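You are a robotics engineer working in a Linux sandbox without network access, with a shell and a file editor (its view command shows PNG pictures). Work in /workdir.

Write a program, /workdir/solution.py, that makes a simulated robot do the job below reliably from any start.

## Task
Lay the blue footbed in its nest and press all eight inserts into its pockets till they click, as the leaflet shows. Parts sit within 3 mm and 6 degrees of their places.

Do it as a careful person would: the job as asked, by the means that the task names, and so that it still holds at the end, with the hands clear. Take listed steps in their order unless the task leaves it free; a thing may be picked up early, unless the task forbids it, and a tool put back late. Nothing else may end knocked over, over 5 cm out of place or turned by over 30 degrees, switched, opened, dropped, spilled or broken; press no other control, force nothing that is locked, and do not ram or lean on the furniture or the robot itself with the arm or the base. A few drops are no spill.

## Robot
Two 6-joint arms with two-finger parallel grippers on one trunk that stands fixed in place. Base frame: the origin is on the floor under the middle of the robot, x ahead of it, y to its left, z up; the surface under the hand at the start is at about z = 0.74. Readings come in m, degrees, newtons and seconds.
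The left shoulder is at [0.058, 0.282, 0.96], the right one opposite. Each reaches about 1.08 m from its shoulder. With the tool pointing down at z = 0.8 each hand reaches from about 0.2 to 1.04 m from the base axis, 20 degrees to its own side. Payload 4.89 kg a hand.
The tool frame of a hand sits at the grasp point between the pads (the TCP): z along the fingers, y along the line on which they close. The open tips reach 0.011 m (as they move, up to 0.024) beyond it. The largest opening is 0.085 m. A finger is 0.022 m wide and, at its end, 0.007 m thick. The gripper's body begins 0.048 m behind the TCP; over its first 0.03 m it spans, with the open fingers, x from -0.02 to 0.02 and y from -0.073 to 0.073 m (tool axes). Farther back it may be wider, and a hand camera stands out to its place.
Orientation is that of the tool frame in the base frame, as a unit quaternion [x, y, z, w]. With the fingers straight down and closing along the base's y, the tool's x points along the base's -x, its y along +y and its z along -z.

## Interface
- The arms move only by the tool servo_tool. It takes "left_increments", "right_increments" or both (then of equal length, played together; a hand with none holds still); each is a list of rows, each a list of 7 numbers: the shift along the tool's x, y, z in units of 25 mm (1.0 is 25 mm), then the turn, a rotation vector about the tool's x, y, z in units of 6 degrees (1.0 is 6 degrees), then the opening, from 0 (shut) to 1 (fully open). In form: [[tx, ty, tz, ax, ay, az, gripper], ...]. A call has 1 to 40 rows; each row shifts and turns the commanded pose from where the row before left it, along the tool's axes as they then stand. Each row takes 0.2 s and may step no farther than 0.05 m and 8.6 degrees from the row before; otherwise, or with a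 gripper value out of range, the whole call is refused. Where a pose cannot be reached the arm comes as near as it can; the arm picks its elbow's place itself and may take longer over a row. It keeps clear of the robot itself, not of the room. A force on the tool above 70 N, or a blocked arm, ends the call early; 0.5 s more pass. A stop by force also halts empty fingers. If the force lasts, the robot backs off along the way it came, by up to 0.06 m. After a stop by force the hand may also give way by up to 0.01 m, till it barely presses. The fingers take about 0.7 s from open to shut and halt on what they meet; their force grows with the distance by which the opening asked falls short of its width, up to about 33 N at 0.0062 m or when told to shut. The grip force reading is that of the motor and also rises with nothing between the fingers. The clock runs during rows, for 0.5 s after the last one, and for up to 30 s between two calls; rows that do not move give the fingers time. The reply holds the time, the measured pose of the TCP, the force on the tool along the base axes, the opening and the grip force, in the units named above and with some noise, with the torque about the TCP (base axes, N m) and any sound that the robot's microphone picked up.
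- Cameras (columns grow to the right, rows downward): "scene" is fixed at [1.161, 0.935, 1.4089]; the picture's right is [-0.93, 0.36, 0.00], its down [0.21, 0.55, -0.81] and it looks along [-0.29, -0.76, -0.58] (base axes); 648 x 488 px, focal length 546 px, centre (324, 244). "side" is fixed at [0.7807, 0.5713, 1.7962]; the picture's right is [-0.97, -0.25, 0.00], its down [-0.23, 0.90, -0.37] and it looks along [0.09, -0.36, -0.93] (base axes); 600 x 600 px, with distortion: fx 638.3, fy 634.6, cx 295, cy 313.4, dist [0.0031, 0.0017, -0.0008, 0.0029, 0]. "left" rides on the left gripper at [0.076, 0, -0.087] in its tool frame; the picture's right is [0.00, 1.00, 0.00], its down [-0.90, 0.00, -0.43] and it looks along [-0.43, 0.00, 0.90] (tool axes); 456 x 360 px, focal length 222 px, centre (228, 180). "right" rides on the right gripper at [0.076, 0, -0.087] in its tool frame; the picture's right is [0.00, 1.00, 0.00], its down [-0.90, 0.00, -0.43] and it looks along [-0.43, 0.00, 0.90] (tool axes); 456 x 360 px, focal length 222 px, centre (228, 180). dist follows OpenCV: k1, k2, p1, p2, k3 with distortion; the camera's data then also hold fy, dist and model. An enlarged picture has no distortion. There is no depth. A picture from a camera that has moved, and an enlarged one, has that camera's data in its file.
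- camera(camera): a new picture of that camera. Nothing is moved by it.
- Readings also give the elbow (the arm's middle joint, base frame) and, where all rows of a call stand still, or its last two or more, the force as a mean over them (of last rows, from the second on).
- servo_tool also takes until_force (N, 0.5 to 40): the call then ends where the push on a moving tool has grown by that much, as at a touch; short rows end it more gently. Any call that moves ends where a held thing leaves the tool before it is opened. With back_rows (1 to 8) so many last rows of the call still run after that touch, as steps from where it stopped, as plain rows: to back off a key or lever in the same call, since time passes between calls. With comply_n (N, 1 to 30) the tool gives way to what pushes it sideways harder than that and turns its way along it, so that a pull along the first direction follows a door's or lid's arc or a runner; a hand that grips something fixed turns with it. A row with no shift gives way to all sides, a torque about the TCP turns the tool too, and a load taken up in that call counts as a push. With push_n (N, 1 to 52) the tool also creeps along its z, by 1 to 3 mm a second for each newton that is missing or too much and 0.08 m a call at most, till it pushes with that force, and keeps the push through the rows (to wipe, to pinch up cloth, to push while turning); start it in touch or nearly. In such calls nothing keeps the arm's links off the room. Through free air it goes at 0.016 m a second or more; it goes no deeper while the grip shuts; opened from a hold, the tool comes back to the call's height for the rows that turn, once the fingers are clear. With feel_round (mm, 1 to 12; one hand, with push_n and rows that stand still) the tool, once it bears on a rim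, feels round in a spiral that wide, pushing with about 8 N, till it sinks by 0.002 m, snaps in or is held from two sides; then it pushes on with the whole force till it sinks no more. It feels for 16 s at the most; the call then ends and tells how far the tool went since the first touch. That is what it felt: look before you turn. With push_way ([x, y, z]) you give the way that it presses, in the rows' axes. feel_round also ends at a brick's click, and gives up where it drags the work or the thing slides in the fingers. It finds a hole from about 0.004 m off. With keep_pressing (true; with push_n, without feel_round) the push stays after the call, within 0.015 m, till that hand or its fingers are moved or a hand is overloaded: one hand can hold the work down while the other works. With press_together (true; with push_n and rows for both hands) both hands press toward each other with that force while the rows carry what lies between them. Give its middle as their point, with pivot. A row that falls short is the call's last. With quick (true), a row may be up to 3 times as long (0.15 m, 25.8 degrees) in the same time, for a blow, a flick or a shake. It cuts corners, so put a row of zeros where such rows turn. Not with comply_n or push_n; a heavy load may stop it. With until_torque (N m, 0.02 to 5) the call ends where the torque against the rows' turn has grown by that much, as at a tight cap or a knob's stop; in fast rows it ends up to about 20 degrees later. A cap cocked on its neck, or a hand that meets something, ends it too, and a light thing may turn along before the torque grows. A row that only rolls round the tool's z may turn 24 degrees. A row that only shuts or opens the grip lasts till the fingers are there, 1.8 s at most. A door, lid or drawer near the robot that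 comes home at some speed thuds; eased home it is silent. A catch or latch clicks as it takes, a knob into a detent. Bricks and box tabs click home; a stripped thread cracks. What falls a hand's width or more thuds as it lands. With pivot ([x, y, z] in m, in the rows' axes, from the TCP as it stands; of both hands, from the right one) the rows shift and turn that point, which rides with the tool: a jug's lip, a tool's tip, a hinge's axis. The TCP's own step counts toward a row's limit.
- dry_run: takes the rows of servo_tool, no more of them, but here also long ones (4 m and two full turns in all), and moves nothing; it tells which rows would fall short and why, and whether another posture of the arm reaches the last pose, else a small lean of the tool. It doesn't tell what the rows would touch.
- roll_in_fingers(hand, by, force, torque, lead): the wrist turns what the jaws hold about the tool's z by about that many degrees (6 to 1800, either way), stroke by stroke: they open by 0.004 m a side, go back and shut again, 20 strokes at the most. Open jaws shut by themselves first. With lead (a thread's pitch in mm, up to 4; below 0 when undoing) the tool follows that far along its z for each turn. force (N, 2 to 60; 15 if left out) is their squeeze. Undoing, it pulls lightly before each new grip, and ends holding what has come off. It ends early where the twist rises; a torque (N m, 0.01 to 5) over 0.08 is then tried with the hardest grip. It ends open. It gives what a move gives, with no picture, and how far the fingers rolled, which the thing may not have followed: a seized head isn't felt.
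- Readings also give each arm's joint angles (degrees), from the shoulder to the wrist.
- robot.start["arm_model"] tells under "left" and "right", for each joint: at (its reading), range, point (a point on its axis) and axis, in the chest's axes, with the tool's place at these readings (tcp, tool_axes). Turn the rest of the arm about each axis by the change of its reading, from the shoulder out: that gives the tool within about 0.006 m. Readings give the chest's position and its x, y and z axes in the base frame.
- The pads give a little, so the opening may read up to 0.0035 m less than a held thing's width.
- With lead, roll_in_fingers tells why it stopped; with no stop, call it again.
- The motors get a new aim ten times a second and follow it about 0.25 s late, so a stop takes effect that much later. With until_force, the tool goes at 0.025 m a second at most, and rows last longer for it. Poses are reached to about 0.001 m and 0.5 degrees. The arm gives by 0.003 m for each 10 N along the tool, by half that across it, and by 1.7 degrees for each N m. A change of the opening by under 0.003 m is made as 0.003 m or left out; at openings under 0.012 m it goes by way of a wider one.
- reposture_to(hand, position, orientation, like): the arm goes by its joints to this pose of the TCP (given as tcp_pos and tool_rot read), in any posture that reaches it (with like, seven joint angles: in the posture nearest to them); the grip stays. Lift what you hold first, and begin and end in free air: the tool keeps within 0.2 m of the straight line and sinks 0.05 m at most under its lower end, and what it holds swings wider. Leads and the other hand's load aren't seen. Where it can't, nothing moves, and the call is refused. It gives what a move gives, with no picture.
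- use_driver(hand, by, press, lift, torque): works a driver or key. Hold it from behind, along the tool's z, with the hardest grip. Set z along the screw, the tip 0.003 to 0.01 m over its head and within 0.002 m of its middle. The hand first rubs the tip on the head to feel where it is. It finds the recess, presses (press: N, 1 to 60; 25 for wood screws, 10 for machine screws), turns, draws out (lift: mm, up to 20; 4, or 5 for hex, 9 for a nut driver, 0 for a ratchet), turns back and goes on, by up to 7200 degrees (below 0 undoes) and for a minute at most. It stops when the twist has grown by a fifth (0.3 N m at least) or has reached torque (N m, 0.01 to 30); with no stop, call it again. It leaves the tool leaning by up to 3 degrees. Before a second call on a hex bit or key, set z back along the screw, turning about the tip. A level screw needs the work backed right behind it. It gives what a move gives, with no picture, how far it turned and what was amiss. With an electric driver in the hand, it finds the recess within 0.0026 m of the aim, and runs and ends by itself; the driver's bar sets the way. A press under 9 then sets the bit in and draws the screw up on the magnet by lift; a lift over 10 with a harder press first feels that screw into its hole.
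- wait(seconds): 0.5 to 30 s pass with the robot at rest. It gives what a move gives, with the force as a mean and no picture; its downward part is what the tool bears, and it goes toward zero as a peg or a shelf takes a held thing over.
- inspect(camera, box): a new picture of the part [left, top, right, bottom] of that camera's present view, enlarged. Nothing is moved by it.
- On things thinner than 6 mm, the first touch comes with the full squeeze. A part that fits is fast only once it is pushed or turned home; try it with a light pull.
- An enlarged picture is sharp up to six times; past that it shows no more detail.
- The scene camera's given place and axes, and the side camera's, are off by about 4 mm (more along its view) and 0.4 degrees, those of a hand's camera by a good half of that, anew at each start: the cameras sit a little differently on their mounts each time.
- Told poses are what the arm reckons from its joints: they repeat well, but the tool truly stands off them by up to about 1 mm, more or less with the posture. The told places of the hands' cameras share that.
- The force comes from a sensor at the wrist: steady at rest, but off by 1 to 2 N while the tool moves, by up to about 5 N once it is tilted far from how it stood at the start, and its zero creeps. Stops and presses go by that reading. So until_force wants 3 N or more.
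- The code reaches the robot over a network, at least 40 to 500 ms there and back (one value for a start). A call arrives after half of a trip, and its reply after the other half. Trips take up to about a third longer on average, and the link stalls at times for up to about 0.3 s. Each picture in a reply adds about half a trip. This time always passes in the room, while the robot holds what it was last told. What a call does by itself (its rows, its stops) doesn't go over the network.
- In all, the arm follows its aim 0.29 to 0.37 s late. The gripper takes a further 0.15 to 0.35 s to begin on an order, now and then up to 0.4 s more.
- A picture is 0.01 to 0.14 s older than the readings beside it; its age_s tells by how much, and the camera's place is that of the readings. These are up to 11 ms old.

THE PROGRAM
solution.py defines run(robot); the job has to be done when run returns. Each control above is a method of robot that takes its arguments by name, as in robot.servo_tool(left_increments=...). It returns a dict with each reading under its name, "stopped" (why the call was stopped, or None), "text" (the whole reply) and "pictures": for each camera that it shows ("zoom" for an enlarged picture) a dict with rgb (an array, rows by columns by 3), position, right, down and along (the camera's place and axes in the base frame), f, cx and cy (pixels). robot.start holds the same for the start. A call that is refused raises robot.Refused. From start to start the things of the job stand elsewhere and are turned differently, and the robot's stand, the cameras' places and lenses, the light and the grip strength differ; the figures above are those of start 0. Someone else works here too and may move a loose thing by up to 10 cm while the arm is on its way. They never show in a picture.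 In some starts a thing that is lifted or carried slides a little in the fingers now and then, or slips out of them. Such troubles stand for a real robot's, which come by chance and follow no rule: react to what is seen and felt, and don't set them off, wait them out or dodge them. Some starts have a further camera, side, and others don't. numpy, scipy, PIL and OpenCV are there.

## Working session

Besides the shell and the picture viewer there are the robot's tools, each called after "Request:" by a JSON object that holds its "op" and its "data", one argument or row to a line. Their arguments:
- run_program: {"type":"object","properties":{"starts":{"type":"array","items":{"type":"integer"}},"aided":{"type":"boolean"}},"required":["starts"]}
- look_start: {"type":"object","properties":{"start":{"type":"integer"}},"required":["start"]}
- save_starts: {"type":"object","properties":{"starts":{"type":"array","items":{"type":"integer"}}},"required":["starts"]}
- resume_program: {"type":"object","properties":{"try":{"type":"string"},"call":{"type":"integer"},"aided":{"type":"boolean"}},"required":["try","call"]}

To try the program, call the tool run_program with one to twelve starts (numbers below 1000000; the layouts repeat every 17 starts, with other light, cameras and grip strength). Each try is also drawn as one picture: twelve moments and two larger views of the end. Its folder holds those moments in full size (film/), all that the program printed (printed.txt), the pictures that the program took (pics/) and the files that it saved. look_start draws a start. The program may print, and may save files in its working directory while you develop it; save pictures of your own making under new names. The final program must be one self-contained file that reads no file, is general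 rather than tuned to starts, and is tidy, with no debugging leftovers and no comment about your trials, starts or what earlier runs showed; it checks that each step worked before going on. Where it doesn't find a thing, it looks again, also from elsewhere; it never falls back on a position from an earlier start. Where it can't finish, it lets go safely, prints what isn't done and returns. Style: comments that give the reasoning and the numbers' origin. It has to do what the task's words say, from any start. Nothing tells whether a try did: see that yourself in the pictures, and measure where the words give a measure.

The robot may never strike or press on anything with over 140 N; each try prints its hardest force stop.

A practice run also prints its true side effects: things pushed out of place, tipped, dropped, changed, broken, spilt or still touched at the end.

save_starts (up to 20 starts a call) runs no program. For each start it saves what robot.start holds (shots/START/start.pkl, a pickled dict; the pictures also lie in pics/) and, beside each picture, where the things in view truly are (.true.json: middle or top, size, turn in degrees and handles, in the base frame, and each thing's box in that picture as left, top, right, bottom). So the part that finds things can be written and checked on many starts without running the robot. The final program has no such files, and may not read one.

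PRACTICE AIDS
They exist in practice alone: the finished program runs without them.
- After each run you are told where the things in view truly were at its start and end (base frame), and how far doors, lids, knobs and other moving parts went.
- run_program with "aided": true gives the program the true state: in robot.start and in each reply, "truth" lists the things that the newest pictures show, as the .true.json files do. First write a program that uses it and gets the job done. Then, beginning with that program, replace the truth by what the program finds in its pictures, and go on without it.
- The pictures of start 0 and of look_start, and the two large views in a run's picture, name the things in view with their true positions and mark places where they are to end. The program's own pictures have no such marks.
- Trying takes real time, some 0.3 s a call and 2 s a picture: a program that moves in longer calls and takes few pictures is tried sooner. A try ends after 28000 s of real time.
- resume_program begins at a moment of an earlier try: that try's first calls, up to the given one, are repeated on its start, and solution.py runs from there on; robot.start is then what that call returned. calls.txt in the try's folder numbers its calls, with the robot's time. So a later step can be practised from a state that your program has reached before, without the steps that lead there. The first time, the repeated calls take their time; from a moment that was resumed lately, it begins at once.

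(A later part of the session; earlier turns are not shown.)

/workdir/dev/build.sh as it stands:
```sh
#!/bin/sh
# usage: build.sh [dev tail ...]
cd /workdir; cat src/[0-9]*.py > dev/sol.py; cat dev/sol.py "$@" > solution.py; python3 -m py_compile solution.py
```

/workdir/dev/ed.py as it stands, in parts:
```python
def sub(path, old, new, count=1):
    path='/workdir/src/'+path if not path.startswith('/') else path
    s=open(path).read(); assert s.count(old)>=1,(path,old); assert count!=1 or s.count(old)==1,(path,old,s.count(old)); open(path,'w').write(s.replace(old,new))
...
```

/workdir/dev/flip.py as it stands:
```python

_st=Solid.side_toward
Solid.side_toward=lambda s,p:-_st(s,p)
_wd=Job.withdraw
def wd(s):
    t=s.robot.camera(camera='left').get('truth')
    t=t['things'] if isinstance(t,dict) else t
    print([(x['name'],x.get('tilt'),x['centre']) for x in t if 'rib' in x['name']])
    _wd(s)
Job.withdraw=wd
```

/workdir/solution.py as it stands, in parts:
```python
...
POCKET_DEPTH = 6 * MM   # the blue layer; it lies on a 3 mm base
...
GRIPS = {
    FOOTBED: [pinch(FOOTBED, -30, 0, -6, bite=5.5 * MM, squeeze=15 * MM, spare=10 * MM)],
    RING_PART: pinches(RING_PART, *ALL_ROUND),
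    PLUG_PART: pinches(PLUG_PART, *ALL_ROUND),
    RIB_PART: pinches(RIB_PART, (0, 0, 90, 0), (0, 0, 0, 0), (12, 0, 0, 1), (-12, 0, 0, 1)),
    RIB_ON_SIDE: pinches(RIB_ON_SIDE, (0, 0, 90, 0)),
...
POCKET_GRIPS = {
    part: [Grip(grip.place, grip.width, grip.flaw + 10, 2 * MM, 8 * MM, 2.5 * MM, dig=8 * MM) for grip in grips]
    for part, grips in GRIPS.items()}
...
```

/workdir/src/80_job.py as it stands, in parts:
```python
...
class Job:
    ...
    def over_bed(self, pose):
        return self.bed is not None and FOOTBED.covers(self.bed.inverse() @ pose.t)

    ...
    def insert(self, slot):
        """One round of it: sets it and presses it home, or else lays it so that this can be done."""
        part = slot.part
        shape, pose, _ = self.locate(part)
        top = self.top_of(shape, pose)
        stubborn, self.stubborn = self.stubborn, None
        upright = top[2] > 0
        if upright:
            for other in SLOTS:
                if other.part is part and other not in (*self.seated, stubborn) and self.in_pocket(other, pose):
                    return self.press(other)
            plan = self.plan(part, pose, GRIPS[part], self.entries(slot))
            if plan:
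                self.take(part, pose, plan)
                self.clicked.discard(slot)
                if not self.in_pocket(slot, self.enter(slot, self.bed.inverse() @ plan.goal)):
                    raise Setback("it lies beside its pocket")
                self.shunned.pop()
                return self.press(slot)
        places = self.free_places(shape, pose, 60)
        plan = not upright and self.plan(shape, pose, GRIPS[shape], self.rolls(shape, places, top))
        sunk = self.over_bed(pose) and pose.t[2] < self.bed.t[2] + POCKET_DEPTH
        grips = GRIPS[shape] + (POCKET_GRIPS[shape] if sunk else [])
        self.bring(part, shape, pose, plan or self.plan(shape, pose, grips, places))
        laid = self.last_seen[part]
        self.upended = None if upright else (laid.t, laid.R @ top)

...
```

```bash
cd /workdir; cat src/40_vision.py src/50_search.py
```

```text
# ------------------------------------------------------------------------------------ vision
def told_camera(picture):
    axes = np.array([picture[name] for name in ("right", "down", "along")]).T
    return Pose(picture["position"], Rotation.from_matrix(axes).as_matrix())


class View:
    """A picture; one of the hand camera also knows the state of the hand."""

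    def __init__(self, picture, tool=None, opening=None, lever=None, mount=Pose()):
        self.told = told_camera(picture)
        if tool:
            # The camera's place is taken from the tool's, so that a held part has one and the
            # same place in the hand in every view.
            self.told = Pose(tool.t + self.told.R @ lever, self.told.R)
        self.camera = self.told @ mount
        self.tool, self.opening = tool, opening
        self.f = picture["f"]
        self.centre = np.array([picture["cx"], picture["cy"]]) - 0.5  # pixel centres are whole
        self.rgb = picture["rgb"]
        self.size = np.array(self.rgb.shape[1::-1])
        # The root evens out the contrast of edges in light and in shadow.
        self.tone = cv2.GaussianBlur(np.sqrt(self.rgb.astype(np.float32) + 8), (0, 0), 0.8)

    def project(self, points):
        seen = self.camera.inverse() @ points
        return self.f * seen[..., :2] / np.maximum(seen[..., 2:], MM) + self.centre

    def on_plane(self, pixels, z):
        """Where the rays through these pixels meet the height z."""
        rays = lift((np.asarray(pixels) - self.centre) / self.f, 1.0) @ self.camera.R.T
        return self.camera.t + rays * (z - self.camera.t[2]) / np.minimum(rays[:, 2:], -0.2)

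    def pixel_size(self, point):
        return (self.camera.inverse() @ point)[2] / self.f

    def behind_fingers(self, points, margin):
        """Follows each ray through the slab in which the fingers move."""
        to_tool = self.tool.inverse()
        eye, points = to_tool @ self.camera.t, to_tool @ points
        hidden = np.zeros(points.shape[:-1], bool)
        for x in (0.02, PAD_HALF_WIDTH, 0.0, -PAD_HALF_WIDTH):
            share = (eye[0] - x) / np.maximum(eye[0] - points[..., :1], eye[0] - x)
            hidden |= in_fingers(eye + share * (points - eye), self.opening, margin)
        return hidden

    def shows(self, points, margin, covers=()):
        """Which points are in the picture, and not behind the fingers or a convex cover."""
        pixels = self.project(points)
        shown = ((pixels > 5) & (pixels < self.size - 6)).all(-1)
        if self.tool:
            shown &= ~self.behind_fingers(points, margin)
        if len(covers):
            mask = np.zeros(self.size[::-1], np.uint8)
            for cover in covers:
                hull = cv2.convexHull(np.int32(np.clip(self.project(cover), -9999, 9999)))
                width = int(2 * margin / self.pixel_size(cover.mean(0)))
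                cv2.fillConvexPoly(mask, hull, 1)
                cv2.polylines(mask, [hull], True, 1, int(np.clip(width, 1, 99)))
            column, row = np.int32(np.clip(pixels, 0, self.size - 1)).T
            shown &= mask[row, column] == 0
        return shown

    def find_edges(self, points, normals, up, reach):
        """Searches across each expected edge, from the face outward, for the first sharp step.

        The first one is the face's own edge; its side wall and shadow come farther out.
        Returns the pixels of the steps, the search directions, and where a step was found.
        """
        pixels = self.project(points)
        along = self.project(points + 0.1 * MM * np.cross(up, normals)) - pixels
        along /= np.linalg.norm(along, axis=1, keepdims=True) + 1e-9
        across = along[:, ::-1] * [1, -1]
        away = self.project(points + 0.1 * MM * normals) - pixels
        across *= np.sign((away * across).sum(1, keepdims=True))
        span = int(np.clip(reach / self.pixel_size(points.mean(0)), 1, 40)) + 2
        steps = np.arange(-span, span + 0.1, 0.5)
        grid = np.float32(pixels[:, None, None] + steps[:, None, None] * across[:, None, None]
                          + np.arange(-2, 3)[:, None] * along[:, None, None])
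        profile = cv2.remap(self.tone, grid.reshape(len(pixels), -1, 2), None, cv2.INTER_LINEAR,
                            borderMode=cv2.BORDER_REPLICATE)
        profile = profile.reshape(len(pixels), len(steps), 5, 3).mean(2)
        slope = np.linalg.norm(profile[:, 4:] - profile[:, :-4], axis=2)
        before, middle, after = slope[:, :-2], slope[:, 1:-1], slope[:, 2:]
        floor = 0.35 * np.maximum(slope.max(1, keepdims=True), 1)  # over grain and soft shadows
        peaks = (middle >= before) & (middle > after) & (middle > floor)
        first = np.arange(len(pixels)), peaks.argmax(1)
        bend = np.minimum(before[first] - 2 * middle[first] + after[first], -1e-6)
        offset = steps[3:-3][first[1]] + 0.25 * (before[first] - after[first]) / bend
        found = peaks.any(1)
        return pixels + (offset * found)[:, None] * across, across, found


def within(side, height, tilt, yaw, axes=np.eye(3)):
    """The stiffness that holds a fit within so many millimetres and degrees of its prior.

    `side` and `tilt` may each be a pair, for the first two of the axes.
    """
    spreads = np.r_[MM * np.r_[np.broadcast_to(side, 2), height], np.radians([*np.broadcast_to(tilt, 2), yaw])]
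    scaled = np.kron(np.eye(2), axes) / spreads
    return scaled @ scaled.T


def fit(edges, prior, stiffness, views, reach=4 * MM, covers=()):
    """The pose that lays the edges on the steps in the views, and the share that then agrees.

    The search narrows from `reach` to half a millimetre.
    """
    pose, share = prior, 0.0
    for span in np.repeat(np.geomspace(reach, 0.5 * MM, 4), 2):
        sightings, expected = [], 0
        for view in views:
            points = pose @ edges.points
            # The foot of a wall counts where the wall looks wider than the search is long.
            rays = pose.inverse() @ view.camera.t - edges.points
            wall = -edges.points[:, 2] * (rays * edges.normals).sum(1) / abs(rays[:, 2])
            usable = (edges.points[:, 2] >= 0) | (wall > span + MM)
            shown = np.flatnonzero(usable & view.shows(points, 0.6 * MM, covers))
            expected += len(shown)
            if len(shown):
                pixels, across, found = view.find_edges(
                    points[shown], edges.normals[shown] @ pose.R.T, pose.R[:, 2], span)
                sightings.append((view, shown[found], pixels[found], across[found]))
        if expected < 15:
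            return pose, 0.0
        for _ in range(3):
            shift, spin = pose.offset_from(prior)
            matrix, pull, agree = stiffness, -stiffness @ np.r_[shift, np.radians(spin)], 0
            for view, index, pixels, across in sightings:
                # A step and the camera span a plane in which the edge's point has to lie.
                level = (across * (pixels - view.centre)).sum(1) / view.f
                planes = np.column_stack([across, -level]) @ view.camera.R.T
                points = pose @ edges.points[index]
                miss = ((points - view.camera.t) * planes).sum(1)
                rates = np.hstack([planes, np.cross(points - pose.t, planes)])
                noise = max(0.25 * MM, 0.7 * view.pixel_size(pose.t))
                # Light shifts a whole stretch of an edge alike, so a dozen points count as one.
                weight = 1 / (1 + (miss / max(span / 3, noise / 2)) ** 2) / (12 * noise ** 2)
                matrix = matrix + rates.T @ (weight[:, None] * rates)
                pull = pull - rates.T @ (weight * miss)
                agree += np.exp(-0.5 * (miss / noise) ** 2).sum()
            step = np.linalg.solve(matrix, pull)
            pose = Pose(pose.t + step[:3], turn(np.degrees(step[3:])) @ pose.R)
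            share = agree / expected
    return pose, share


class Eye:
    """The camera on the working hand."""

    def __init__(self, arm):
        self.arm = arm
        self.mount = Pose()     # from where the camera is said to be to where it is
        picture = arm.robot.start["pictures"][arm.side]
        self.in_tool = arm.pose.inverse() @ told_camera(picture)
        first = self.as_view(picture)
        self.lens = first.f, first.centre, first.size

    def as_view(self, picture):
        return View(picture, self.arm.pose, self.arm.opening, self.in_tool.t @ self.in_tool.R, self.mount)

    def wide(self):
        return self.as_view(self.arm.robot.camera(camera=self.arm.side)["pictures"][self.arm.side])

    def close(self, point, radius):
        """An enlarged picture of a ball round the point."""
        f, centre, size = self.lens
        seen = (self.arm.pose @ self.in_tool @ self.mount).inverse() @ point
        half = size / 2 * np.clip(2 * f * radius / seen[2] / size[1], 1 / 6, 1)
        middle = np.clip(f * seen[:2] / seen[2] + centre, half, size - half)
        box = [float(value) for value in (*(middle - half), *(middle + half))]
        return self.as_view(self.arm.robot.inspect(camera=self.arm.side, box=box)["pictures"]["zoom"])

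    def calibrate(self, views, edges, pose):
        """Finds the mount from views of one level face, taken with the hand turned differently.

        The face's height is known by touch. The mount is said to be off by about 2.5 mm and
        0.25 degrees, which serves as the prior. Returns the face's pose.
        """
        def arrange(x):
            mount = Pose(x[:3] * MM, turn(x[3:6]))
            for view in views:
                view.camera = view.told @ mount
            return mount, Pose.flat(pose.t + [x[6] * MM, x[7] * MM, 0], pose.yaw + x[8])

        def misses(x):
            face = arrange(x)[1]
            return np.concatenate(
                [((view.project(face @ edges.points[index]) - pixels) * across).sum(1)
                 * view.pixel_size(face.t) / MM for view, index, pixels, across in sightings]
                + [x[:3] / 2.5 * 0.3, x[3:6] / 0.25 * 0.3])

        x = np.zeros(9)
        for span in (8, 5, 3, 1.5, 1):
            face, sightings = arrange(x)[1], []
            points = face @ edges.points
            for view in views:
                pixels, across, found = view.find_edges(points, edges.normals @ face.R.T, UP, span * MM)
                index = np.flatnonzero(found & view.shows(points, 3 * MM))
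                sightings.append((view, index, pixels[index], across[index]))
            x = least_squares(misses, x, loss="cauchy", f_scale=span / 3).x
        self.mount, face = arrange(x)
        return face


# ------------------------------------------------------------------------------------ search
# Colours as (log R/G, log B/G), which light and shade hardly change. They were read off the
# hand camera's pictures, and are used after the cast has been taken off at the table's wood.
COLOURS = {
    "blue": (-0.36, 0.39), "purple": (0.35, 0.48), "pink": (0.49, 0.09), "red": (0.97, -0.14),
    "orange": (0.58, -0.65), "yellow": (0.22, -1.07), "green": (-0.43, -0.75),
    "mat": (-0.30, -0.18), "white": (0.04, -0.07), "beige": (0.14, -0.27), "wood": (0.27, -0.36),
}


def chroma(rgb):
    logs = np.log(cv2.GaussianBlur(np.float32(rgb), (0, 0), 0.7) + 3)
    return logs[..., ::2] - logs[..., 1:2]


def colour_cast(views):
    """By how much the wood, which fills most of a survey, is off its usual colour."""
    offs = np.vstack([chroma(view.rgb)[view.rgb.max(2) > 40] for view in views]) - COLOURS["wood"]
    cast = np.zeros(2)
    for _ in range(4):
        cast = np.median(offs[np.linalg.norm(offs - cast, axis=1) < 0.2], axis=0)
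    return np.float32(cast)


class TopView:
    """A square piece of a view, redrawn from straight above at the height of its middle."""

    def __init__(self, view, middle, half, cell, cast):
        self.middle, self.cell, self.half = np.array(middle), cell, int(half / cell)
        rows, columns = np.indices((2 * self.half + 1,) * 2)
        self.points = self.point(columns, rows)
        self.valid = view.shows(self.points, 2 * MM)
        blur = max(0.3, 0.4 * cell / view.pixel_size(self.middle))
        self.rgb = cv2.remap(cv2.GaussianBlur(np.float32(view.rgb), (0, 0), blur),
                             np.float32(view.project(self.points)), None, cv2.INTER_LINEAR)
        offs = (chroma(self.rgb) - cast)[:, :, None] - np.float32(list(COLOURS.values()))
        closeness = -(offs ** 2).sum(-1) / (2 * 0.12 ** 2)
        odds = np.exp(closeness - closeness.max(-1, keepdims=True))
        odds *= self.valid[..., None] / odds.sum(-1, keepdims=True)
        self.colour = dict(zip(COLOURS, np.moveaxis(odds, -1, 0)))
        self.colour["not blue"] = 1 - self.colour["blue"]
        # Edge directions as doubled angles, so that it doesn't matter which side is lighter.
        tone = cv2.GaussianBlur(np.sqrt(self.rgb + 8), (0, 0), 0.8)
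        dx, dy = cv2.Sobel(tone, -1, 1, 0) / 8, cv2.Sobel(tone, -1, 0, 1) / 8
        gain = self.valid / ((dx ** 2 + dy ** 2).sum(-1) + 0.2 ** 2)
        self.grain = np.dstack([(dx ** 2 - dy ** 2).sum(-1) * gain, 2 * (dx * dy).sum(-1) * gain])

    def point(self, column, row):
        return self.middle + self.cell * np.stack([column - self.half, row - self.half, 0 * row], -1)

    def stencil(self, part, yaw):
        """Rewards the colour inside the outline, its lack just outside, and edges along it."""
        band = max(2, int(5 * MM / self.cell))
        half = int(part.radius / self.cell) + band + 2
        spin = turn(yaw * UP)[:2, :2]
        inside = np.zeros((2 * half + 1,) * 2, np.uint8)
        loops = [np.int32(16 * (loop @ spin.T / self.cell + half)) for loop in (part.outline, *part.holes)]
        cv2.fillPoly(inside, loops, 1, shift=4)
        around = cv2.dilate(inside, cv2.getStructuringElement(cv2.MORPH_ELLIPSE, (2 * band + 1,) * 2)) - inside
        stencil = np.zeros(inside.shape + (3,), np.float32)
        stencil[..., 0] = inside / inside.sum() - around / around.sum()
        column, row = np.int32(np.round(part.edges.points[:, :2] @ spin.T / self.cell + half)).T
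        x, y = spin @ part.edges.normals[:, :2].T
        np.add.at(stencil, (row, column), np.column_stack([0 * x, x * x - y * y, 2 * x * y]) / len(x))
        return stencil

    def search(self, part, step, count=3, apart=None, pull=0.0):
        """The best places for a part, as (score, pose); a perfect match scores 2.

        A place within the outline of a better one doesn't count, unless it is turned `apart`.
        Each metre from the middle costs `pull` in the ranking.
        """
        image = np.float32(np.dstack([self.colour[part.colour], self.grain]))
        yaws = np.arange(0, 360 / len(part.twins), step) if part.twins else np.zeros(1)
        scores = []
        for yaw in yaws:
            stencil = self.stencil(part, yaw)
            padded = cv2.copyMakeBorder(image, *[len(stencil) // 2] * 4, cv2.BORDER_CONSTANT)
            scores.append(cv2.matchTemplate(padded, stencil, cv2.TM_CCORR))
        scores, found = np.array(scores), []
        handicap = pull * np.linalg.norm(self.points - self.middle, axis=-1)
        for _ in range(count):
            index, row, column = np.unravel_index((scores - handicap).argmax(), scores.shape)
            pose = Pose.flat(self.point(column, row), yaws[index])
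            found.append((float(scores[index, row, column]), pose))
            outline = (pose @ lift(part.outline) - self.middle)[:, :2] / self.cell + self.half
            covered = cv2.fillPoly(np.zeros(self.valid.shape, np.uint8), [np.int32(outline.round())], 1)
            alike = abs(wrap(yaws - yaws[index])) < (apart or 360)
            scores[alike[:, None, None] & (covered > 0)] = -1
        return found


def best_places(views, part, z, cast, count=3):
    """Where in these wide views the part most likely lies, best first, as (score, pose)."""
    large = part.radius > 0.05
    found = []
    for view in views:
        middle = view.on_plane([view.size * [0.5, 0.42]], z)[0]
        span = 1.05 * (view.camera.t[2] - z)
        cell = min(span / 110 if large else span / 170, 4 * MM)
        found += TopView(view, middle, span, cell, cast).search(part, 4 if large else 18, count)
    return sorted(found, key=lambda hit: -hit[0])


def crossing(rays):
    """The point nearest to lines given as (origin, a second point)."""
    matrix, pull = np.zeros((3, 3)), np.zeros(3)
    for origin, through in rays:
        way = (through - origin) / np.linalg.norm(through - origin)
        across = np.eye(3) - np.outer(way, way)
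        matrix, pull = matrix + across, pull + across @ origin
    return np.linalg.solve(matrix + 1e-6 * np.eye(3), pull + 1e-6 * rays[0][1])


def exact_pose(part, edges, views, near, cast):
    """The full pose of a part from views taken from different sides, and its share.

    It may lean on something, so the fit is begun level and then tilted, at the likeliest yaws.
    """
    cell = max(0.7 * MM, part.radius / 60)
    found = [TopView(view, near, part.radius + 0.02, cell, cast).search(part, 5, 3, apart=20, pull=25)
             for view in views]
    middle = crossing([(view.camera.t, hits[0][1].t) for view, hits in zip(views, found)])
    if np.linalg.norm(middle - near) > 0.03 or min(hits[0][0] for hits in found) < 0.6:
        return Pose(near), 0.0
    yaws = [pose.yaw for score, pose in found[0] if score > 0.7 * found[0][0][0]] if part.twins else [0]
    stiffness = within(10, 5, 15, 20 if part.twins else 0.1)
    best = Pose(near), 0.0
    for slope in {PLUG_PART: (0, 18, 36, 60, 90), FOOTBED: (0, 5)}.get(part, (0, 18)):
        sides = range(0, 360, 45) if slope else [0]
        # The match may have caught the top face, or the whole body with its side wall.
        for yaw, side, height in itertools.product(yaws, sides, (0, part.thick / 2)):
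            start = Pose(middle, turn(slope * direction(side)) @ turn(yaw * UP)) @ Pose(height * UP)
            if all((view.camera.t - start.t) @ start.R[:, 2] > 0.03 for view in views):
                result = fit(edges, start, stiffness, views, max(3.5 * MM, 3 * cell))
                best = max(best, result, key=lambda pair: pair[1])
        if best[1] > 0.8:
            break
    return best


def find_patch(views, colour, z, cast):
    """Points on the rim of the largest patch of that colour, if it is larger than any insert."""
    largest, rim = 150, np.zeros((0, 3))    # cells of 5 mm; the largest insert covers 85
    for view in views:
        top = TopView(view, view.on_plane([view.size / 2], z)[0], 0.45, 5 * MM, cast)
        mask = cv2.morphologyEx(np.uint8(top.colour[colour] > 0.7), cv2.MORPH_OPEN, np.ones((5, 5)))
        for patch in cv2.findContours(mask, cv2.RETR_EXTERNAL, cv2.CHAIN_APPROX_SIMPLE)[0]:
            if cv2.contourArea(patch) > largest:
                largest, rim = cv2.contourArea(patch), top.point(*cv2.convexHull(patch)[:, 0].T)
    return rim


def find_leaflet(views, table):
    """Tries all places on the table for a sheet that is whiter just inside its rim than outside.

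    Returns its pose, and the share of its rim that agrees.
    """
    rim, normals = LEAFLET.edges.points[::12], LEAFLET.edges.normals[::12]
    probes = np.array([rim - 15 * MM * normals, rim + 15 * MM * normals])
    places = lift(np.mgrid[0.4:1.5:0.012, -0.7:0.9:0.012].reshape(2, -1).T, table)
    whiteness = []
    for view in views:
        # The weakest colour channel is high only on white; closing wipes out the print.
        white = cv2.morphologyEx(view.rgb.min(2), cv2.MORPH_CLOSE, np.ones((5, 5)))
        rays = view.on_plane(np.indices(view.size).reshape(2, -1).T, table)
        shown = view.shows(rays, 3 * MM).reshape(view.size).T
        whiteness.append(np.where(shown, np.log(white + 10.0), np.nan).astype(np.float32))
    candidates = []
    for yaw in range(-180, 1, 4):   # it faces the robot's side of the table
        points = np.float32(places[:, None, None] + Pose.flat([0, 0, 0], yaw) @ LEAFLET_LEAN @ probes)
        score = 0
        for view, white in zip(views, whiteness):
            pixels = np.float32(view.project(points)).reshape(len(places), -1, 2)
            seen = cv2.remap(white, pixels, None, cv2.INTER_NEAREST, borderValue=np.nan)
            step = seen[:, :len(rim)] - seen[:, len(rim):]
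            score = score + np.nansum(np.clip(step / 0.3, -1, 1) - 0.3, axis=1)
        candidates.append((score.max(), Pose.flat(places[score.argmax()], yaw) @ LEAFLET_LEAN))
    # The print makes edges inside the sheet, so the search runs from outside inward.
    edges = Edges(LEAFLET.edges.points, -LEAFLET.edges.normals)
    return max((fit(edges, pose, within(20, 2, 0.5, 3), views, 15 * MM)
                for _, pose in sorted(candidates, key=lambda hit: -hit[0])[:3]), key=lambda result: result[1])
```

```bash
cd /workdir; cat src/60_plan.py src/70_hand.py; cat dev/sum.py
```

```text
# ---------------------------------------------------------------------------------- planning
WIDE_GAP = 0.02     # gaps wider than this are all the same
MOST_TILT = 35      # degrees; beyond that the camera's bracket comes down to the table


class Solid:
    """The convex hull of a part, as something that is in the hand's way."""
    FACES = np.array([direction(angle) for angle in range(0, 360, 15)] + [UP, -UP])

    def __init__(self, part, pose, margin=0.0):
        self.to_own = pose.inverse()
        self.limits = (part.corners @ self.FACES.T).max(0) + margin
        self.middle = pose.t
        self.radius = np.hypot(part.radius, part.thick) + margin + WIDE_GAP

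    def gap(self, points):
        near = points[((points - self.middle) ** 2).sum(1) < self.radius ** 2]
        return self.distances(near).max(1).min(initial=WIDE_GAP)

    def distances(self, points):
        return (self.to_own @ points) @ self.FACES.T - self.limits

    def side_toward(self, point):
        """The outward direction of the side that faces the point."""
        return self.FACES[self.distances(point)[:-2].argmax()] @ self.to_own.R


def grid(*ranges):
    return np.array(list(itertools.product(*ranges)))


@functools.lru_cache(maxsize=None)
def hand_points(*openings):
    """Points on the hand in the tool frame, with the fingers at each of these openings."""
    points = [grid(np.linspace(-0.1, 0.1, 9), (-0.025, 0.025), (-0.075, -0.13)),    # camera, bracket
              grid((-0.06, 0, 0.06), (-0.06, 0, 0.06), (-0.14, -0.22, -0.3))]       # wrist
    for opening in openings:
        x, side, out, back = grid(np.linspace(-1, 1, 7), (-1, 1), (0, 0.5, 1), (0, 0.004, 0.01, 0.02)).T
        y = side * (opening / 2 + out * (FINGER_THICK + 0.2 * back))
        points.append(np.column_stack([x * PAD_HALF_WIDTH, y, tip_reach(opening) - back]))
        points.append(grid((-0.02, 0.02), np.linspace(-0.073, 0.073, 7), (tip_reach(opening) - 0.04, -0.07)))
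    return np.vstack(points)


class Grip:
    """A way to pinch a part.

    `place` lies on the top face midway between the pads, with y along the closing line. The
    tips go `bite` down the sides, which leaves the lower half free to enter a pocket. A
    squeeze of 5 mm gives 8 to 15 N, and keeps the soft parts nearly in shape. Before the fingers
    close, the hand is told to go `dig` farther down, against what lies round the part.
    """

    def __init__(self, place, width, flaw=0.0, bite=4.5 * MM, squeeze=5 * MM, spare=5 * MM, dig=0.0):
        self.place, self.width, self.flaw, self.bite, self.dig = place, width, flaw, bite, dig
        self.shut = max(width - squeeze, 0.0)
        self.open = min(width + 2 * spare, FULLY_OPEN)
        self.loose = min(width + spare, FULLY_OPEN)

    def hold(self, yaw, lean):
        """The tool in the part's frame. It leans about the closing line, so the pads stay flat
        on the part; the more it leans, the more it grips with the pads' low corners."""
        R = pointing_down(yaw, lean)
        on_pad = [8 * MM * np.clip(lean / 25, -1, 1), 0, tip_reach(self.width - 2 * MM)]
        return self.place @ Pose(-self.bite * UP - R @ on_pad, R)


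def pinch(part, x, y, yaw, **details):
    """The grip with the pads' middle near (x, y) mm and their faces along `yaw`."""
    place = Pose.flat([x * MM, y * MM, 0], yaw)
    along, across, _ = (place.inverse() @ lift(part.outline)).T
    across = across[abs(along) < PAD_HALF_WIDTH]
    return Grip(place @ Pose([0, (across.min() + across.max()) / 2, 0]), np.ptp(across), **details)


def pinches(part, *places):
    return [pinch(part, x, y, yaw, flaw=flaw) for x, y, yaw, flaw in places]


def rim_grip(angle):
    """On the wall round the footbed's heel pocket, with one finger in the pocket."""
    heel = SLOTS[0].place.t * [1, 1, 0]
    inner = RING_PART.radius + PLAY
    around = lift(SOLE) - heel
    beside = abs(around @ direction(angle + 90)) < 4 * MM
    outer = (around[beside] @ direction(angle)).max()
    place = Pose.flat(heel + (inner + outer) / 2 * direction(angle), angle - 90)
    return Grip(place, outer - inner, 2.0, bite=4.7 * MM, squeeze=FULLY_OPEN, spare=7.5 * MM)


# The footbed fits the jaws only at its waist, 75 mm wide. Far off, where the hand has to point
# outward, it is taken by the rim; that grip is too loose to aim by, so it only brings it nearer.
RIM_GRIPS = [rim_grip(angle) for angle in range(90, 271, 10)]
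ALL_ROUND = [(0, 0, yaw, 0) for yaw in range(0, 180, 15)]
# Places where two sides face each other; sides that aren't parallel count as a flaw.
GRIPS = {
    FOOTBED: [pinch(FOOTBED, -30, 0, -6, bite=5.5 * MM, squeeze=15 * MM, spare=10 * MM)],
    RING_PART: pinches(RING_PART, *ALL_ROUND),
    PLUG_PART: pinches(PLUG_PART, *ALL_ROUND),
    RIB_PART: pinches(RIB_PART, (0, 0, 90, 0), (0, 0, 0, 0), (12, 0, 0, 1), (-12, 0, 0, 1)),
    RIB_ON_SIDE: pinches(RIB_ON_SIDE, (0, 0, 90, 0)),
    YELLOW_PART: pinches(YELLOW_PART, (0, 0, 90, 0), (0, 0, 0, 0)),
    GREEN_PART: pinches(GREEN_PART, (0, 0, 90, 0), (6, 0, 5, 2)),
    PINK_PART: pinches(PINK_PART, (0, 10, 90, 0), (-11, 2, 25, 4)),
    PURPLE_PART: pinches(PURPLE_PART, (0, -8, 90, 0), (-12, -1, 160, 4)),
}
# In a pocket an insert stands only 3 mm out. The tips get hold of that only if they are pressed on
# the footbed close beside it; the 7 mm that the arm then gives make about 8 N.
POCKET_GRIPS = {
    part: [Grip(grip.place, grip.width, grip.flaw + 10, 2 * MM, 8 * MM, 2.5 * MM, dig=8 * MM) for grip in grips]
    for part, grips in GRIPS.items()}


class Plan:
    """How to take a part and where to put it down."""

    def __init__(self, cost, grip, hold, goal):
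        self.cost, self.grip, self.hold, self.goal = cost, grip, hold, goal


class Room:
    """What stands on the table, and which poses of the hand it leaves free."""

    def __init__(self, arm, table):
        self.arm, self.table = arm, table
        self.table_yaw = 0.0
        self.ground = np.zeros((0, 3))  # points known to be on the table
        self.solids = {}                # lists of them, by name

    def gap(self, points):
        solids = itertools.chain(*self.solids.values())
        return min([points[:, 2].min() - self.table] + [solid.gap(points) for solid in solids])

    def clear_of_leaflet(self, points):
        return all(solid.gap(points) > 10 * MM for solid in self.solids.get("leaflet", ()))

    def allows(self, pose):
        return self.arm.reaches(pose) and self.clear_of_leaflet(pose @ hand_points(FULLY_OPEN))

    def trouble(self, tool, *openings):
        """What speaks against a working pose: narrow gaps, a slanted hand, a nearly straight arm."""
        if tool.tilt > MOST_TILT or not (self.arm.reaches(tool) and self.arm.reaches(tool.raised(0.03))):
            return np.inf
        gap = self.gap(tool @ hand_points(*openings)) / MM
        stretch = max(self.arm.posture(tool)[0] - 0.795, 0) / MM
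        return 6 / (min(gap, 5) + 0.5) + tool.tilt / 20 + stretch / 10 if gap > 0 else np.inf

    def plan(self, pose, grips, goals, shunned=()):
        """The cheapest way to bring a part from the pose to one of the goals, or None.

        Goals come with a cost each. Holds near the shunned ones have failed before.
        """
        takes = []
        for grip, yaw, lean in itertools.product(grips, (0, 180), range(-32, 33, 4)):
            hold = grip.hold(yaw, lean)
            tool = pose @ hold
            cost = grip.flaw + abs(lean) / 20 + self.trouble(tool, grip.open, grip.width)
            cost += 3 * sum(abs(tool.R[:, 1] @ other.R[:, 1]) > 0.95 for other in shunned)
            takes.append((cost, grip, hold))
        best = Plan(np.inf, None, None, None)
        for cost, grip, hold in sorted(takes, key=lambda take: take[0]):
            for extra, goal in goals:
                if cost + extra + 1 < best.cost:    # no working pose costs less than 1
                    lay = goal @ hold
                    swing = abs(self.arm.posture(lay)[1] - self.arm.posture(pose @ hold)[1])
                    total = cost + extra + swing / 200 + self.trouble(lay, grip.loose, grip.width)
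                    if total < best.cost:
                        best = Plan(total, grip, hold, goal)
        return best if best.grip else None

    def on_table(self, points):
        """A rectangle along the table's sides round all that stands on it is table, too."""
        ways = np.array([direction(self.table_yaw + 90 * i) for i in range(4)]).T
        return (points @ ways <= (self.ground @ ways).max(0)).all(-1)

    def free_places(self, part, pose):
        """Level poses on the bare table with their costs, the nearest first.

        The upright hand reaches about 0.9 m from the shoulder; places beyond 0.8 m cost more.
        """
        spots = lift(grid(np.arange(0.3, 1.1, 0.02), np.arange(-0.4, 0.9, 0.02)), self.table + part.thick)
        far = np.linalg.norm((spots - self.arm.base)[:, :2], axis=1)
        costs = 10 * np.linalg.norm(spots - pose.t, axis=1) + 20 * np.maximum(far - 0.8, 0)
        places = [(cost + abs(spin) / 90, spot, spin) for spin in range(-180, 180, 15)
                  for cost, spot, good in zip(costs, spots, self.on_table(spots) & (far < 0.92)) if good]
        rim = resample(part.outline + 0.01 * outward(part.outline), 8 * MM)
        middle = lift(np.vstack([0.7 * rim, 0.4 * rim]), -part.thick / 2)   # the rim may overhang
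        face = np.vstack([middle, lift(rim, -part.thick / 2)])
        solids = list(itertools.chain(*self.solids.values()))
        for cost, spot, spin in sorted(places, key=lambda place: place[0]):
            place = Pose.flat(spot, pose.yaw + spin)
            points = place @ face
            if self.on_table(place @ middle).all() and all(solid.gap(points) > 8 * MM for solid in solids):
                yield cost, place


# ---------------------------------------------------------------------------------- handling
CRUISE = 0.04   # over the table: the tallest things on it, a seated plug or a leaning rib, reach 0.03


class Setback(Exception):
    """A step didn't work out; it is begun again from a fresh look."""


class Hand:
    """Moves the left hand about the room, takes parts and puts them down."""

    def __init__(self, arm, eye, room):
        self.arm, self.eye, self.room = arm, eye, room
        self.part = self.grip = None    # the load
        self.held = self.origin = None  # its pose in the tool frame, and where it was taken

    def points(self):
        points = hand_points(self.arm.jaws)
        return np.vstack([points, self.held @ self.part.corners]) if self.part else points

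    def aloft(self, pose):
        """The pose, raised if need be until the hand and its load pass over everything."""
        return pose.raised(max(0.0, self.room.table + CRUISE - (pose @ self.points())[:, 2].min()))

    def within_bounds(self, pose):
        """The pose, drawn toward the shoulder until it is in reach and clear of the leaflet."""
        pose = self.aloft(pose)
        for _ in range(50):
            if self.arm.posture(pose)[0] < MOST_STRETCH and self.room.clear_of_leaflet(pose @ self.points()):
                break
            pose = pose.shifted(5 * MM * direction(heading(self.arm.base - pose.t)))
        return pose

    def move(self, *goals, step=0.02):
        if not self.arm.line(*goals, step=step):
            raise Setback(f"the move was cut short ({self.arm.stopped})")

    def travel(self, goal):
        """Up, and across to above the goal; the wrist turns the way that its last joint allows."""
        arm = self.arm
        start, end = self.aloft(arm.aim), self.aloft(goal)
        roll = arm.posture(end)[1] - arm.posture(start)[1]
        spin = roll + wrap(end.yaw - start.yaw - roll)
        unspun = Pose(end.t, turn(-spin * UP) @ end.R)
        step = 0.03 if self.part else 0.045
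        count = int(max(np.linalg.norm(end.t - start.t) / (0.9 * step), abs(spin) / 6.5)) + 1
        # Standing for a row at the top keeps the lagging arm from cutting the corner.
        way = [start, start] if start.t[2] > arm.aim.t[2] + MM else []
        for share in np.arange(1, count) / count:
            pose = start.toward(unspun, share)
            way.append(self.within_bounds(Pose(pose.t, turn(share * spin * UP) @ pose.R)))
        self.move(*way, end, step=step)
        arm.trust_reading()
        if np.linalg.norm(arm.pose.t - end.t) > 2 * MM:
            self.move(end)
        if self.part:
            self.check_load()

    def look_from(self, point, distance, side):
        """Brings the camera to that distance from the point, turned by `side` degrees round it.

        Far points are looked at with the hand leaning outward, which reaches farther.
        """
        yaw = heading(point - self.arm.base) + 8 + side
        for lean in range(0, 36, 5):
            R = pointing_down(yaw, lean)
            camera = Pose(R=R) @ self.eye.in_tool
            pose = Pose(point - distance * camera.R[:, 2] - camera.t, R)
            if self.room.allows(pose):
                break
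        self.arm.jaws = FULLY_OPEN
        self.travel(self.within_bounds(pose))

    def picture(self, part, pose, margin=0.015):
        return self.eye.wide() if part.radius > 0.1 else self.eye.close(pose.t, part.radius + margin)

    def take(self, part, pose, plan):
        """Takes the part, after a last look from just above it: it may have been moved."""
        arm, grip = self.arm, plan.grip
        arm.jaws = grip.open
        self.travel(pose @ Pose(0.025 * UP) @ plan.hold)
        view = self.picture(part, pose)
        for edges in (part.all_edges, part.edges):  # a pocket hides the foot
            seen, share = fit(edges, pose, within(3, 0.2, 0.2, 3 if part.twins else 0.01), [view], 3 * MM)
            if share > 0.55:
                break
        if share < 0.5:
            raise Setback("it is no longer where it was seen")
        tool = seen @ plan.hold
        self.move(seen @ Pose(0.012 * UP) @ plan.hold)
        if arm.feel(tool, force=4) and np.linalg.norm(arm.pose.t - tool.t) > 1.5 * MM:
            raise Setback("a finger met something on the way down")
        if grip.dig:
            self.move(tool.raised(-grip.dig), step=2 * MM)
        arm.set_jaws(grip.shut)
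        if not arm.gripping:
            arm.set_jaws(grip.open)
            raise Setback("the fingers closed on nothing")
        # Closing centres the part between the pads.
        held = arm.pose.inverse() @ seen
        self.part, self.grip, self.origin = part, grip, seen
        self.held = held.shifted([0, -(held @ grip.place.t)[1], 0])
        self.move(self.aloft(arm.aim), step=0.008)
        self.check_load()

    def check_load(self):
        if not self.arm.gripping:
            raise Setback("it slipped out of the fingers")

    def measure_load(self, view):
        """Updates the load's pose in the fingers, and returns its corners in the room.

        It is squashed to about the opening. The pads keep it centred and square between them,
        but it may have slid along them or swung about the closing line: a little, or else a lot.
        """
        part, to_part = self.part, self.held.inverse()
        scales = np.unique(np.minimum((self.arm.opening + MM * np.arange(-1.5, 3)) / self.grip.width, 1))
        shapes = [part.all_edges.squashed(to_part.t, to_part.R[:, 1], scale) for scale in scales]
        expected = view.tool @ self.held
        axes, yaw = expected.R @ self.grip.place.R, 2 if part.twins else 0.01
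        # A search that is longer than the side wall looks may take its foot for the top edge.
        for stiffness, reaches in ((within((2, 0.4), 0.3, (0.5, 1.5), yaw, axes), (1.2, 3)),
                                   (within((6, 0.6), 2, (2, 10), 3 * yaw, axes), (8,))):
            pose, share = max((fit(shape, expected, stiffness, [view], reach * MM)
                               for shape in shapes for reach in reaches), key=lambda result: result[1])
            if share > 0.6:
                break
        if share < 0.45:
            raise Setback("its place in the fingers can't be made out")
        self.held = view.tool.inverse() @ pose
        return pose @ part.corners

    def tool_for(self, goal):
        return goal @ self.held.inverse()

    def lower(self, goal):
        """Lowers the load to the goal, feeling for the last part. Returns by how much it fell short."""
        tool = self.tool_for(goal)
        self.move(tool.raised(0.012))
        self.arm.feel(tool)
        self.check_load()
        return (self.arm.pose @ self.held).t[2] - goal.t[2]

    def let_go(self):
        """Opens a little, so as not to brush the neighbours, and rises. Returns the part's pose."""
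        pose = self.arm.pose @ self.held
        self.arm.set_jaws(self.grip.loose)
        self.part = None
        self.move(self.aloft(self.arm.aim.raised(0.02)))
        return pose

    def set_down(self, goal):
        self.travel(self.tool_for(goal))
        self.lower(goal.raised(-MM))
        return self.let_go()

    def touch(self, points):
        """Comes down with shut fingers on one of the points, as upright as it can. Returns the height felt."""
        self.arm.jaws = 0.0
        tools = [fingertips_on(point, heading(point - self.arm.base), lean, 0.0)
                 for lean in range(0, 30, 2) for point in points]
        tool = next(filter(self.room.allows, tools), tools[-1])
        self.travel(tool)
        self.move(tool.raised(0.012))
        if not self.arm.feel(tool.raised(-0.012)):
            raise Setback("there was nothing to touch")
        return points[0][2] + self.arm.pose.t[2] - tool.t[2]
import sys,glob,re
run=int(sys.argv[1]); sts=sys.argv[2:]
for d in sorted(glob.glob(f'/workdir/runs/{run:03d}_start*'),key=lambda d:int(d.split('start')[1])):
    s=d.split('start')[1]
    if sts and s not in sts: continue
    T=open(d+'/trace.txt').read().split('\n'); out=[]
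    for l in T:
        m=re.match(r'\[(\d+) v(\d+)\] +(.*)',l)
        if not m: continue
        c,v,t=m.groups()
        if t.startswith('=='): out.append('|'+(re.sub(r'.*(the) ','',t.split(' t ')[0])[:3] if 'None' not in t else 'END'+t.split(' t ')[1]))
        elif t.startswith('!!'): out.append(f'!![{c} v{v}] {t[11:60]}')
        elif t.startswith('leaflet'): out.append('L'+t[8:])
        elif t.startswith('in nest True'): out.append('N'+t[-4:])
        elif t.startswith('lowered'): out.append('s%.1f'%float(t.split()[2]))
        elif t.startswith('pocket'): g=re.findall(r'-?[\d.]+',t); out.append('p(%.1f %.1f)'%((float(g[0])**2+float(g[1])**2)**.5,float(g[2])))
        elif t.startswith('feel 32'): out.append('F32')
    print(s,' '.join(out))
```

```bash
cd /workdir; python3 - <<'E'
import sys; sys.path.insert(0,'dev')
from ed import sub
sub('src/80_job.py','''        sunk = self.over_bed(pose) and pose.t[2] < self.bed.t[2] + POCKET_DEPTH
        grips = GRIPS[shape] + (POCKET_GRIPS[shape] if sunk else [])
''','''        grips = GRIPS[shape] + (POCKET_GRIPS[shape] if self.over_bed(pose) else [])
''')
E
dev/build.sh dev/trace.py dev/flip.py; cat dev/ed.py; grep -n POCKET_GRIPS solution.py
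```

```text
def sub(path, old, new, count=1):
    path='/workdir/src/'+path if not path.startswith('/') else path
    s=open(path).read(); assert s.count(old)>=1,(path,old); assert count!=1 or s.count(old)==1,(path,old,s.count(old)); open(path,'w').write(s.replace(old,new))
def between(path,a,b,new):
    path='/workdir/src/'+path
    s=open(path).read(); i=s.index(a); j=s.index(b,i+1) if b else len(s); open(path,'w').write(s[:i]+new+s[j:])
892:POCKET_GRIPS = {
1476:        grips = GRIPS[shape] + (POCKET_GRIPS[shape] if sunk else [])Traceback (most recent call last):
  File "<stdin>", line 3, in <module>
  File "/workdir/dev/ed.py", line 3, in sub
    s=open(path).read(); assert s.count(old)>=1,(path,old); assert count!=1 or s.count(old)==1,(path,old,s.count(old)); open(path,'w').write(s.replace(old,new))
      ~~~~^^^^^^
FileNotFoundError: [Errno 2] No such file or directory: '/workdir/src/src/80_job.py'
```

```bash
cd /workdir; python3 - <<'E'
import sys; sys.path.insert(0,'dev')
from ed import sub
sub('80_job.py','''        sunk = self.over_bed(pose) and pose.t[2] < self.bed.t[2] + POCKET_DEPTH
        grips = GRIPS[shape] + (POCKET_GRIPS[shape] if sunk else [])
''','''        grips = GRIPS[shape] + (POCKET_GRIPS[shape] if self.over_bed(pose) else [])
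''')
E
dev/build.sh dev/trace.py dev/flip.py; grep -n POCKET_GRIPS solution.py
```

```text
892:POCKET_GRIPS = {
1475:        grips = GRIPS[shape] + (POCKET_GRIPS[shape] if self.over_bed(pose) else [])
```

Request:
{"op": "run_program", "data": {
  "starts": [8,16],
  "aided": true
}}

```text
start 8: the program ran to its end; ended at 864 s after 341 calls; force stops 0; side effects: none; picture: runs/019_start8/film.png
truly, at the start (base frame, m): footbed nest middle [0.843, 0.211, 0.751], turned -65.0 degrees; blue footbed middle [1.119, 0.366, 0.76], turned -63.0 degrees; heel ring middle [0.669, -0.03, 0.752], turned -136.0 degrees; arch rib middle [0.628, 0.16, 0.744], turned 120.0 degrees; arch rib middle [0.766, 0.082, 0.746], turned 112.0 degrees; green ball cushion middle [0.769, -0.134, 0.752], turned -128.0 degrees; yellow ball cushion middle [0.781, -0.022, 0.752], turned -142.0 degrees; purple toe cushion middle [0.719, -0.082, 0.752], turned -131.0 degrees; pink toe cushion middle [0.864, -0.05, 0.752], turned 80.0 degrees; heel plug middle [0.661, 0.023, 0.754], turned 128.0 degrees; yellow cloth middle [0.621, -0.237, 0.756], its own corners [[0.586, -0.209, 0.759], [0.526, -0.306, 0.741], [0.622, -0.171, 0.751], [0.695, -0.212, 0.745]], 23% lying open; cushion board middle [0.735, -0.036, 0.744], turned -136.0 degrees
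truly, at the end (base frame, m): footbed nest middle [0.843, 0.211, 0.751], turned -65.0 degrees; blue footbed middle [0.844, 0.211, 0.756], turned -65.0 degrees; heel ring middle [0.812, 0.305, 0.76], turned -111.0 degrees; arch rib middle [0.822, 0.241, 0.76], turned 115.0 degrees; arch rib middle [0.839, 0.249, 0.76], turned 115.0 degrees; green ball cushion middle [0.884, 0.18, 0.76], turned -65.0 degrees; yellow ball cushion middle [0.842, 0.157, 0.76], turned -65.0 degrees; purple toe cushion middle [0.908, 0.129, 0.76], turned -64.0 degrees; pink toe cushion middle [0.868, 0.111, 0.76], turned -66.0 degrees; heel plug middle [0.812, 0.305, 0.761], turned 159.0 degrees; cushion board middle [0.735, -0.036, 0.744], turned -136.0 degrees; yellow cloth middle [0.621, -0.237, 0.756], its own corners [[0.586, -0.209, 0.759], [0.526, -0.306, 0.741], [0.622, -0.171, 0.751], [0.695, -0.212, 0.745]], 23% lying open
To press in the first arch rib: it didn't click.
[('arch rib', 0, [0.822, 0.241, 0.76]), ('arch rib', 0, [0.839, 0.249, 0.76])]
The footbed lies in its nest with all eight inserts clicked home.

start 16: the program ran to its end; ended at 841 s after 411 calls; force stops 0; side effects: none; picture: runs/019_start16/film.png
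truly, at the start (base frame, m): footbed nest middle [0.897, 0.234, 0.751], turned -47.0 degrees; blue footbed middle [1.103, 0.36, 0.76], turned -32.0 degrees; heel ring middle [0.888, -0.038, 0.744], turned 61.0 degrees; arch rib middle [0.737, 0.096, 0.746], turned -40.0 degrees; arch rib middle [0.618, 0.033, 0.751], turned 156.0 degrees; green ball cushion middle [0.767, -0.134, 0.752], turned -127.0 degrees; yellow ball cushion middle [0.764, -0.037, 0.752], turned -114.0 degrees; purple toe cushion middle [0.716, -0.083, 0.752], turned -130.0 degrees; pink toe cushion middle [0.827, -0.074, 0.752], turned -144.0 degrees; heel plug middle [0.741, 0.011, 0.754], turned 76.0 degrees; yellow cloth middle [0.621, -0.237, 0.756], its own corners [[0.586, -0.209, 0.759], [0.526, -0.306, 0.741], [0.622, -0.171, 0.751], [0.695, -0.212, 0.745]], 23% lying open; cushion board middle [0.73, -0.037, 0.744], turned -135.0 degrees
truly, at the end (base frame, m): footbed nest middle [0.897, 0.234, 0.751], turned -47.0 degrees; blue footbed middle [0.898, 0.234, 0.756], turned -47.0 degrees; heel ring middle [0.84, 0.313, 0.76], turned 88.0 degrees; arch rib middle [0.883, 0.268, 0.76], turned -47.0 degrees; arch rib middle [0.869, 0.256, 0.76], turned 132.0 degrees; green ball cushion middle [0.946, 0.217, 0.76], turned -47.0 degrees; yellow ball cushion middle [0.914, 0.182, 0.76], turned -48.0 degrees; purple toe cushion middle [0.985, 0.175, 0.76], turned -47.0 degrees; pink toe cushion middle [0.952, 0.145, 0.76], turned -47.0 degrees; heel plug middle [0.84, 0.313, 0.761], turned 85.0 degrees; cushion board middle [0.73, -0.038, 0.744], turned -135.0 degrees; yellow cloth middle [0.621, -0.237, 0.756], its own corners [[0.586, -0.209, 0.759], [0.526, -0.306, 0.741], [0.622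, -0.171, 0.751], [0.695, -0.212, 0.745]], 23% lying open
To lay the footbed in its nest: the move was cut short (stopped in row 5 (left hand): the held thing left the tool; the commanded pose is now the measured one).
To lay the footbed in its nest: the fingers closed on nothing.
To press in the heel plug: it is no longer where it was seen.
To press in the first arch rib: it didn't click.
To press in the pink toe cushion: the move was cut short (stopped in row 3 (left hand): the held thing left the tool; the commanded pose is now the measured one).
[('arch rib', 0, [0.883, 0.268, 0.76]), ('arch rib', 0, [0.869, 0.256, 0.76])]
The footbed lies in its nest with all eight inserts clicked home.
```

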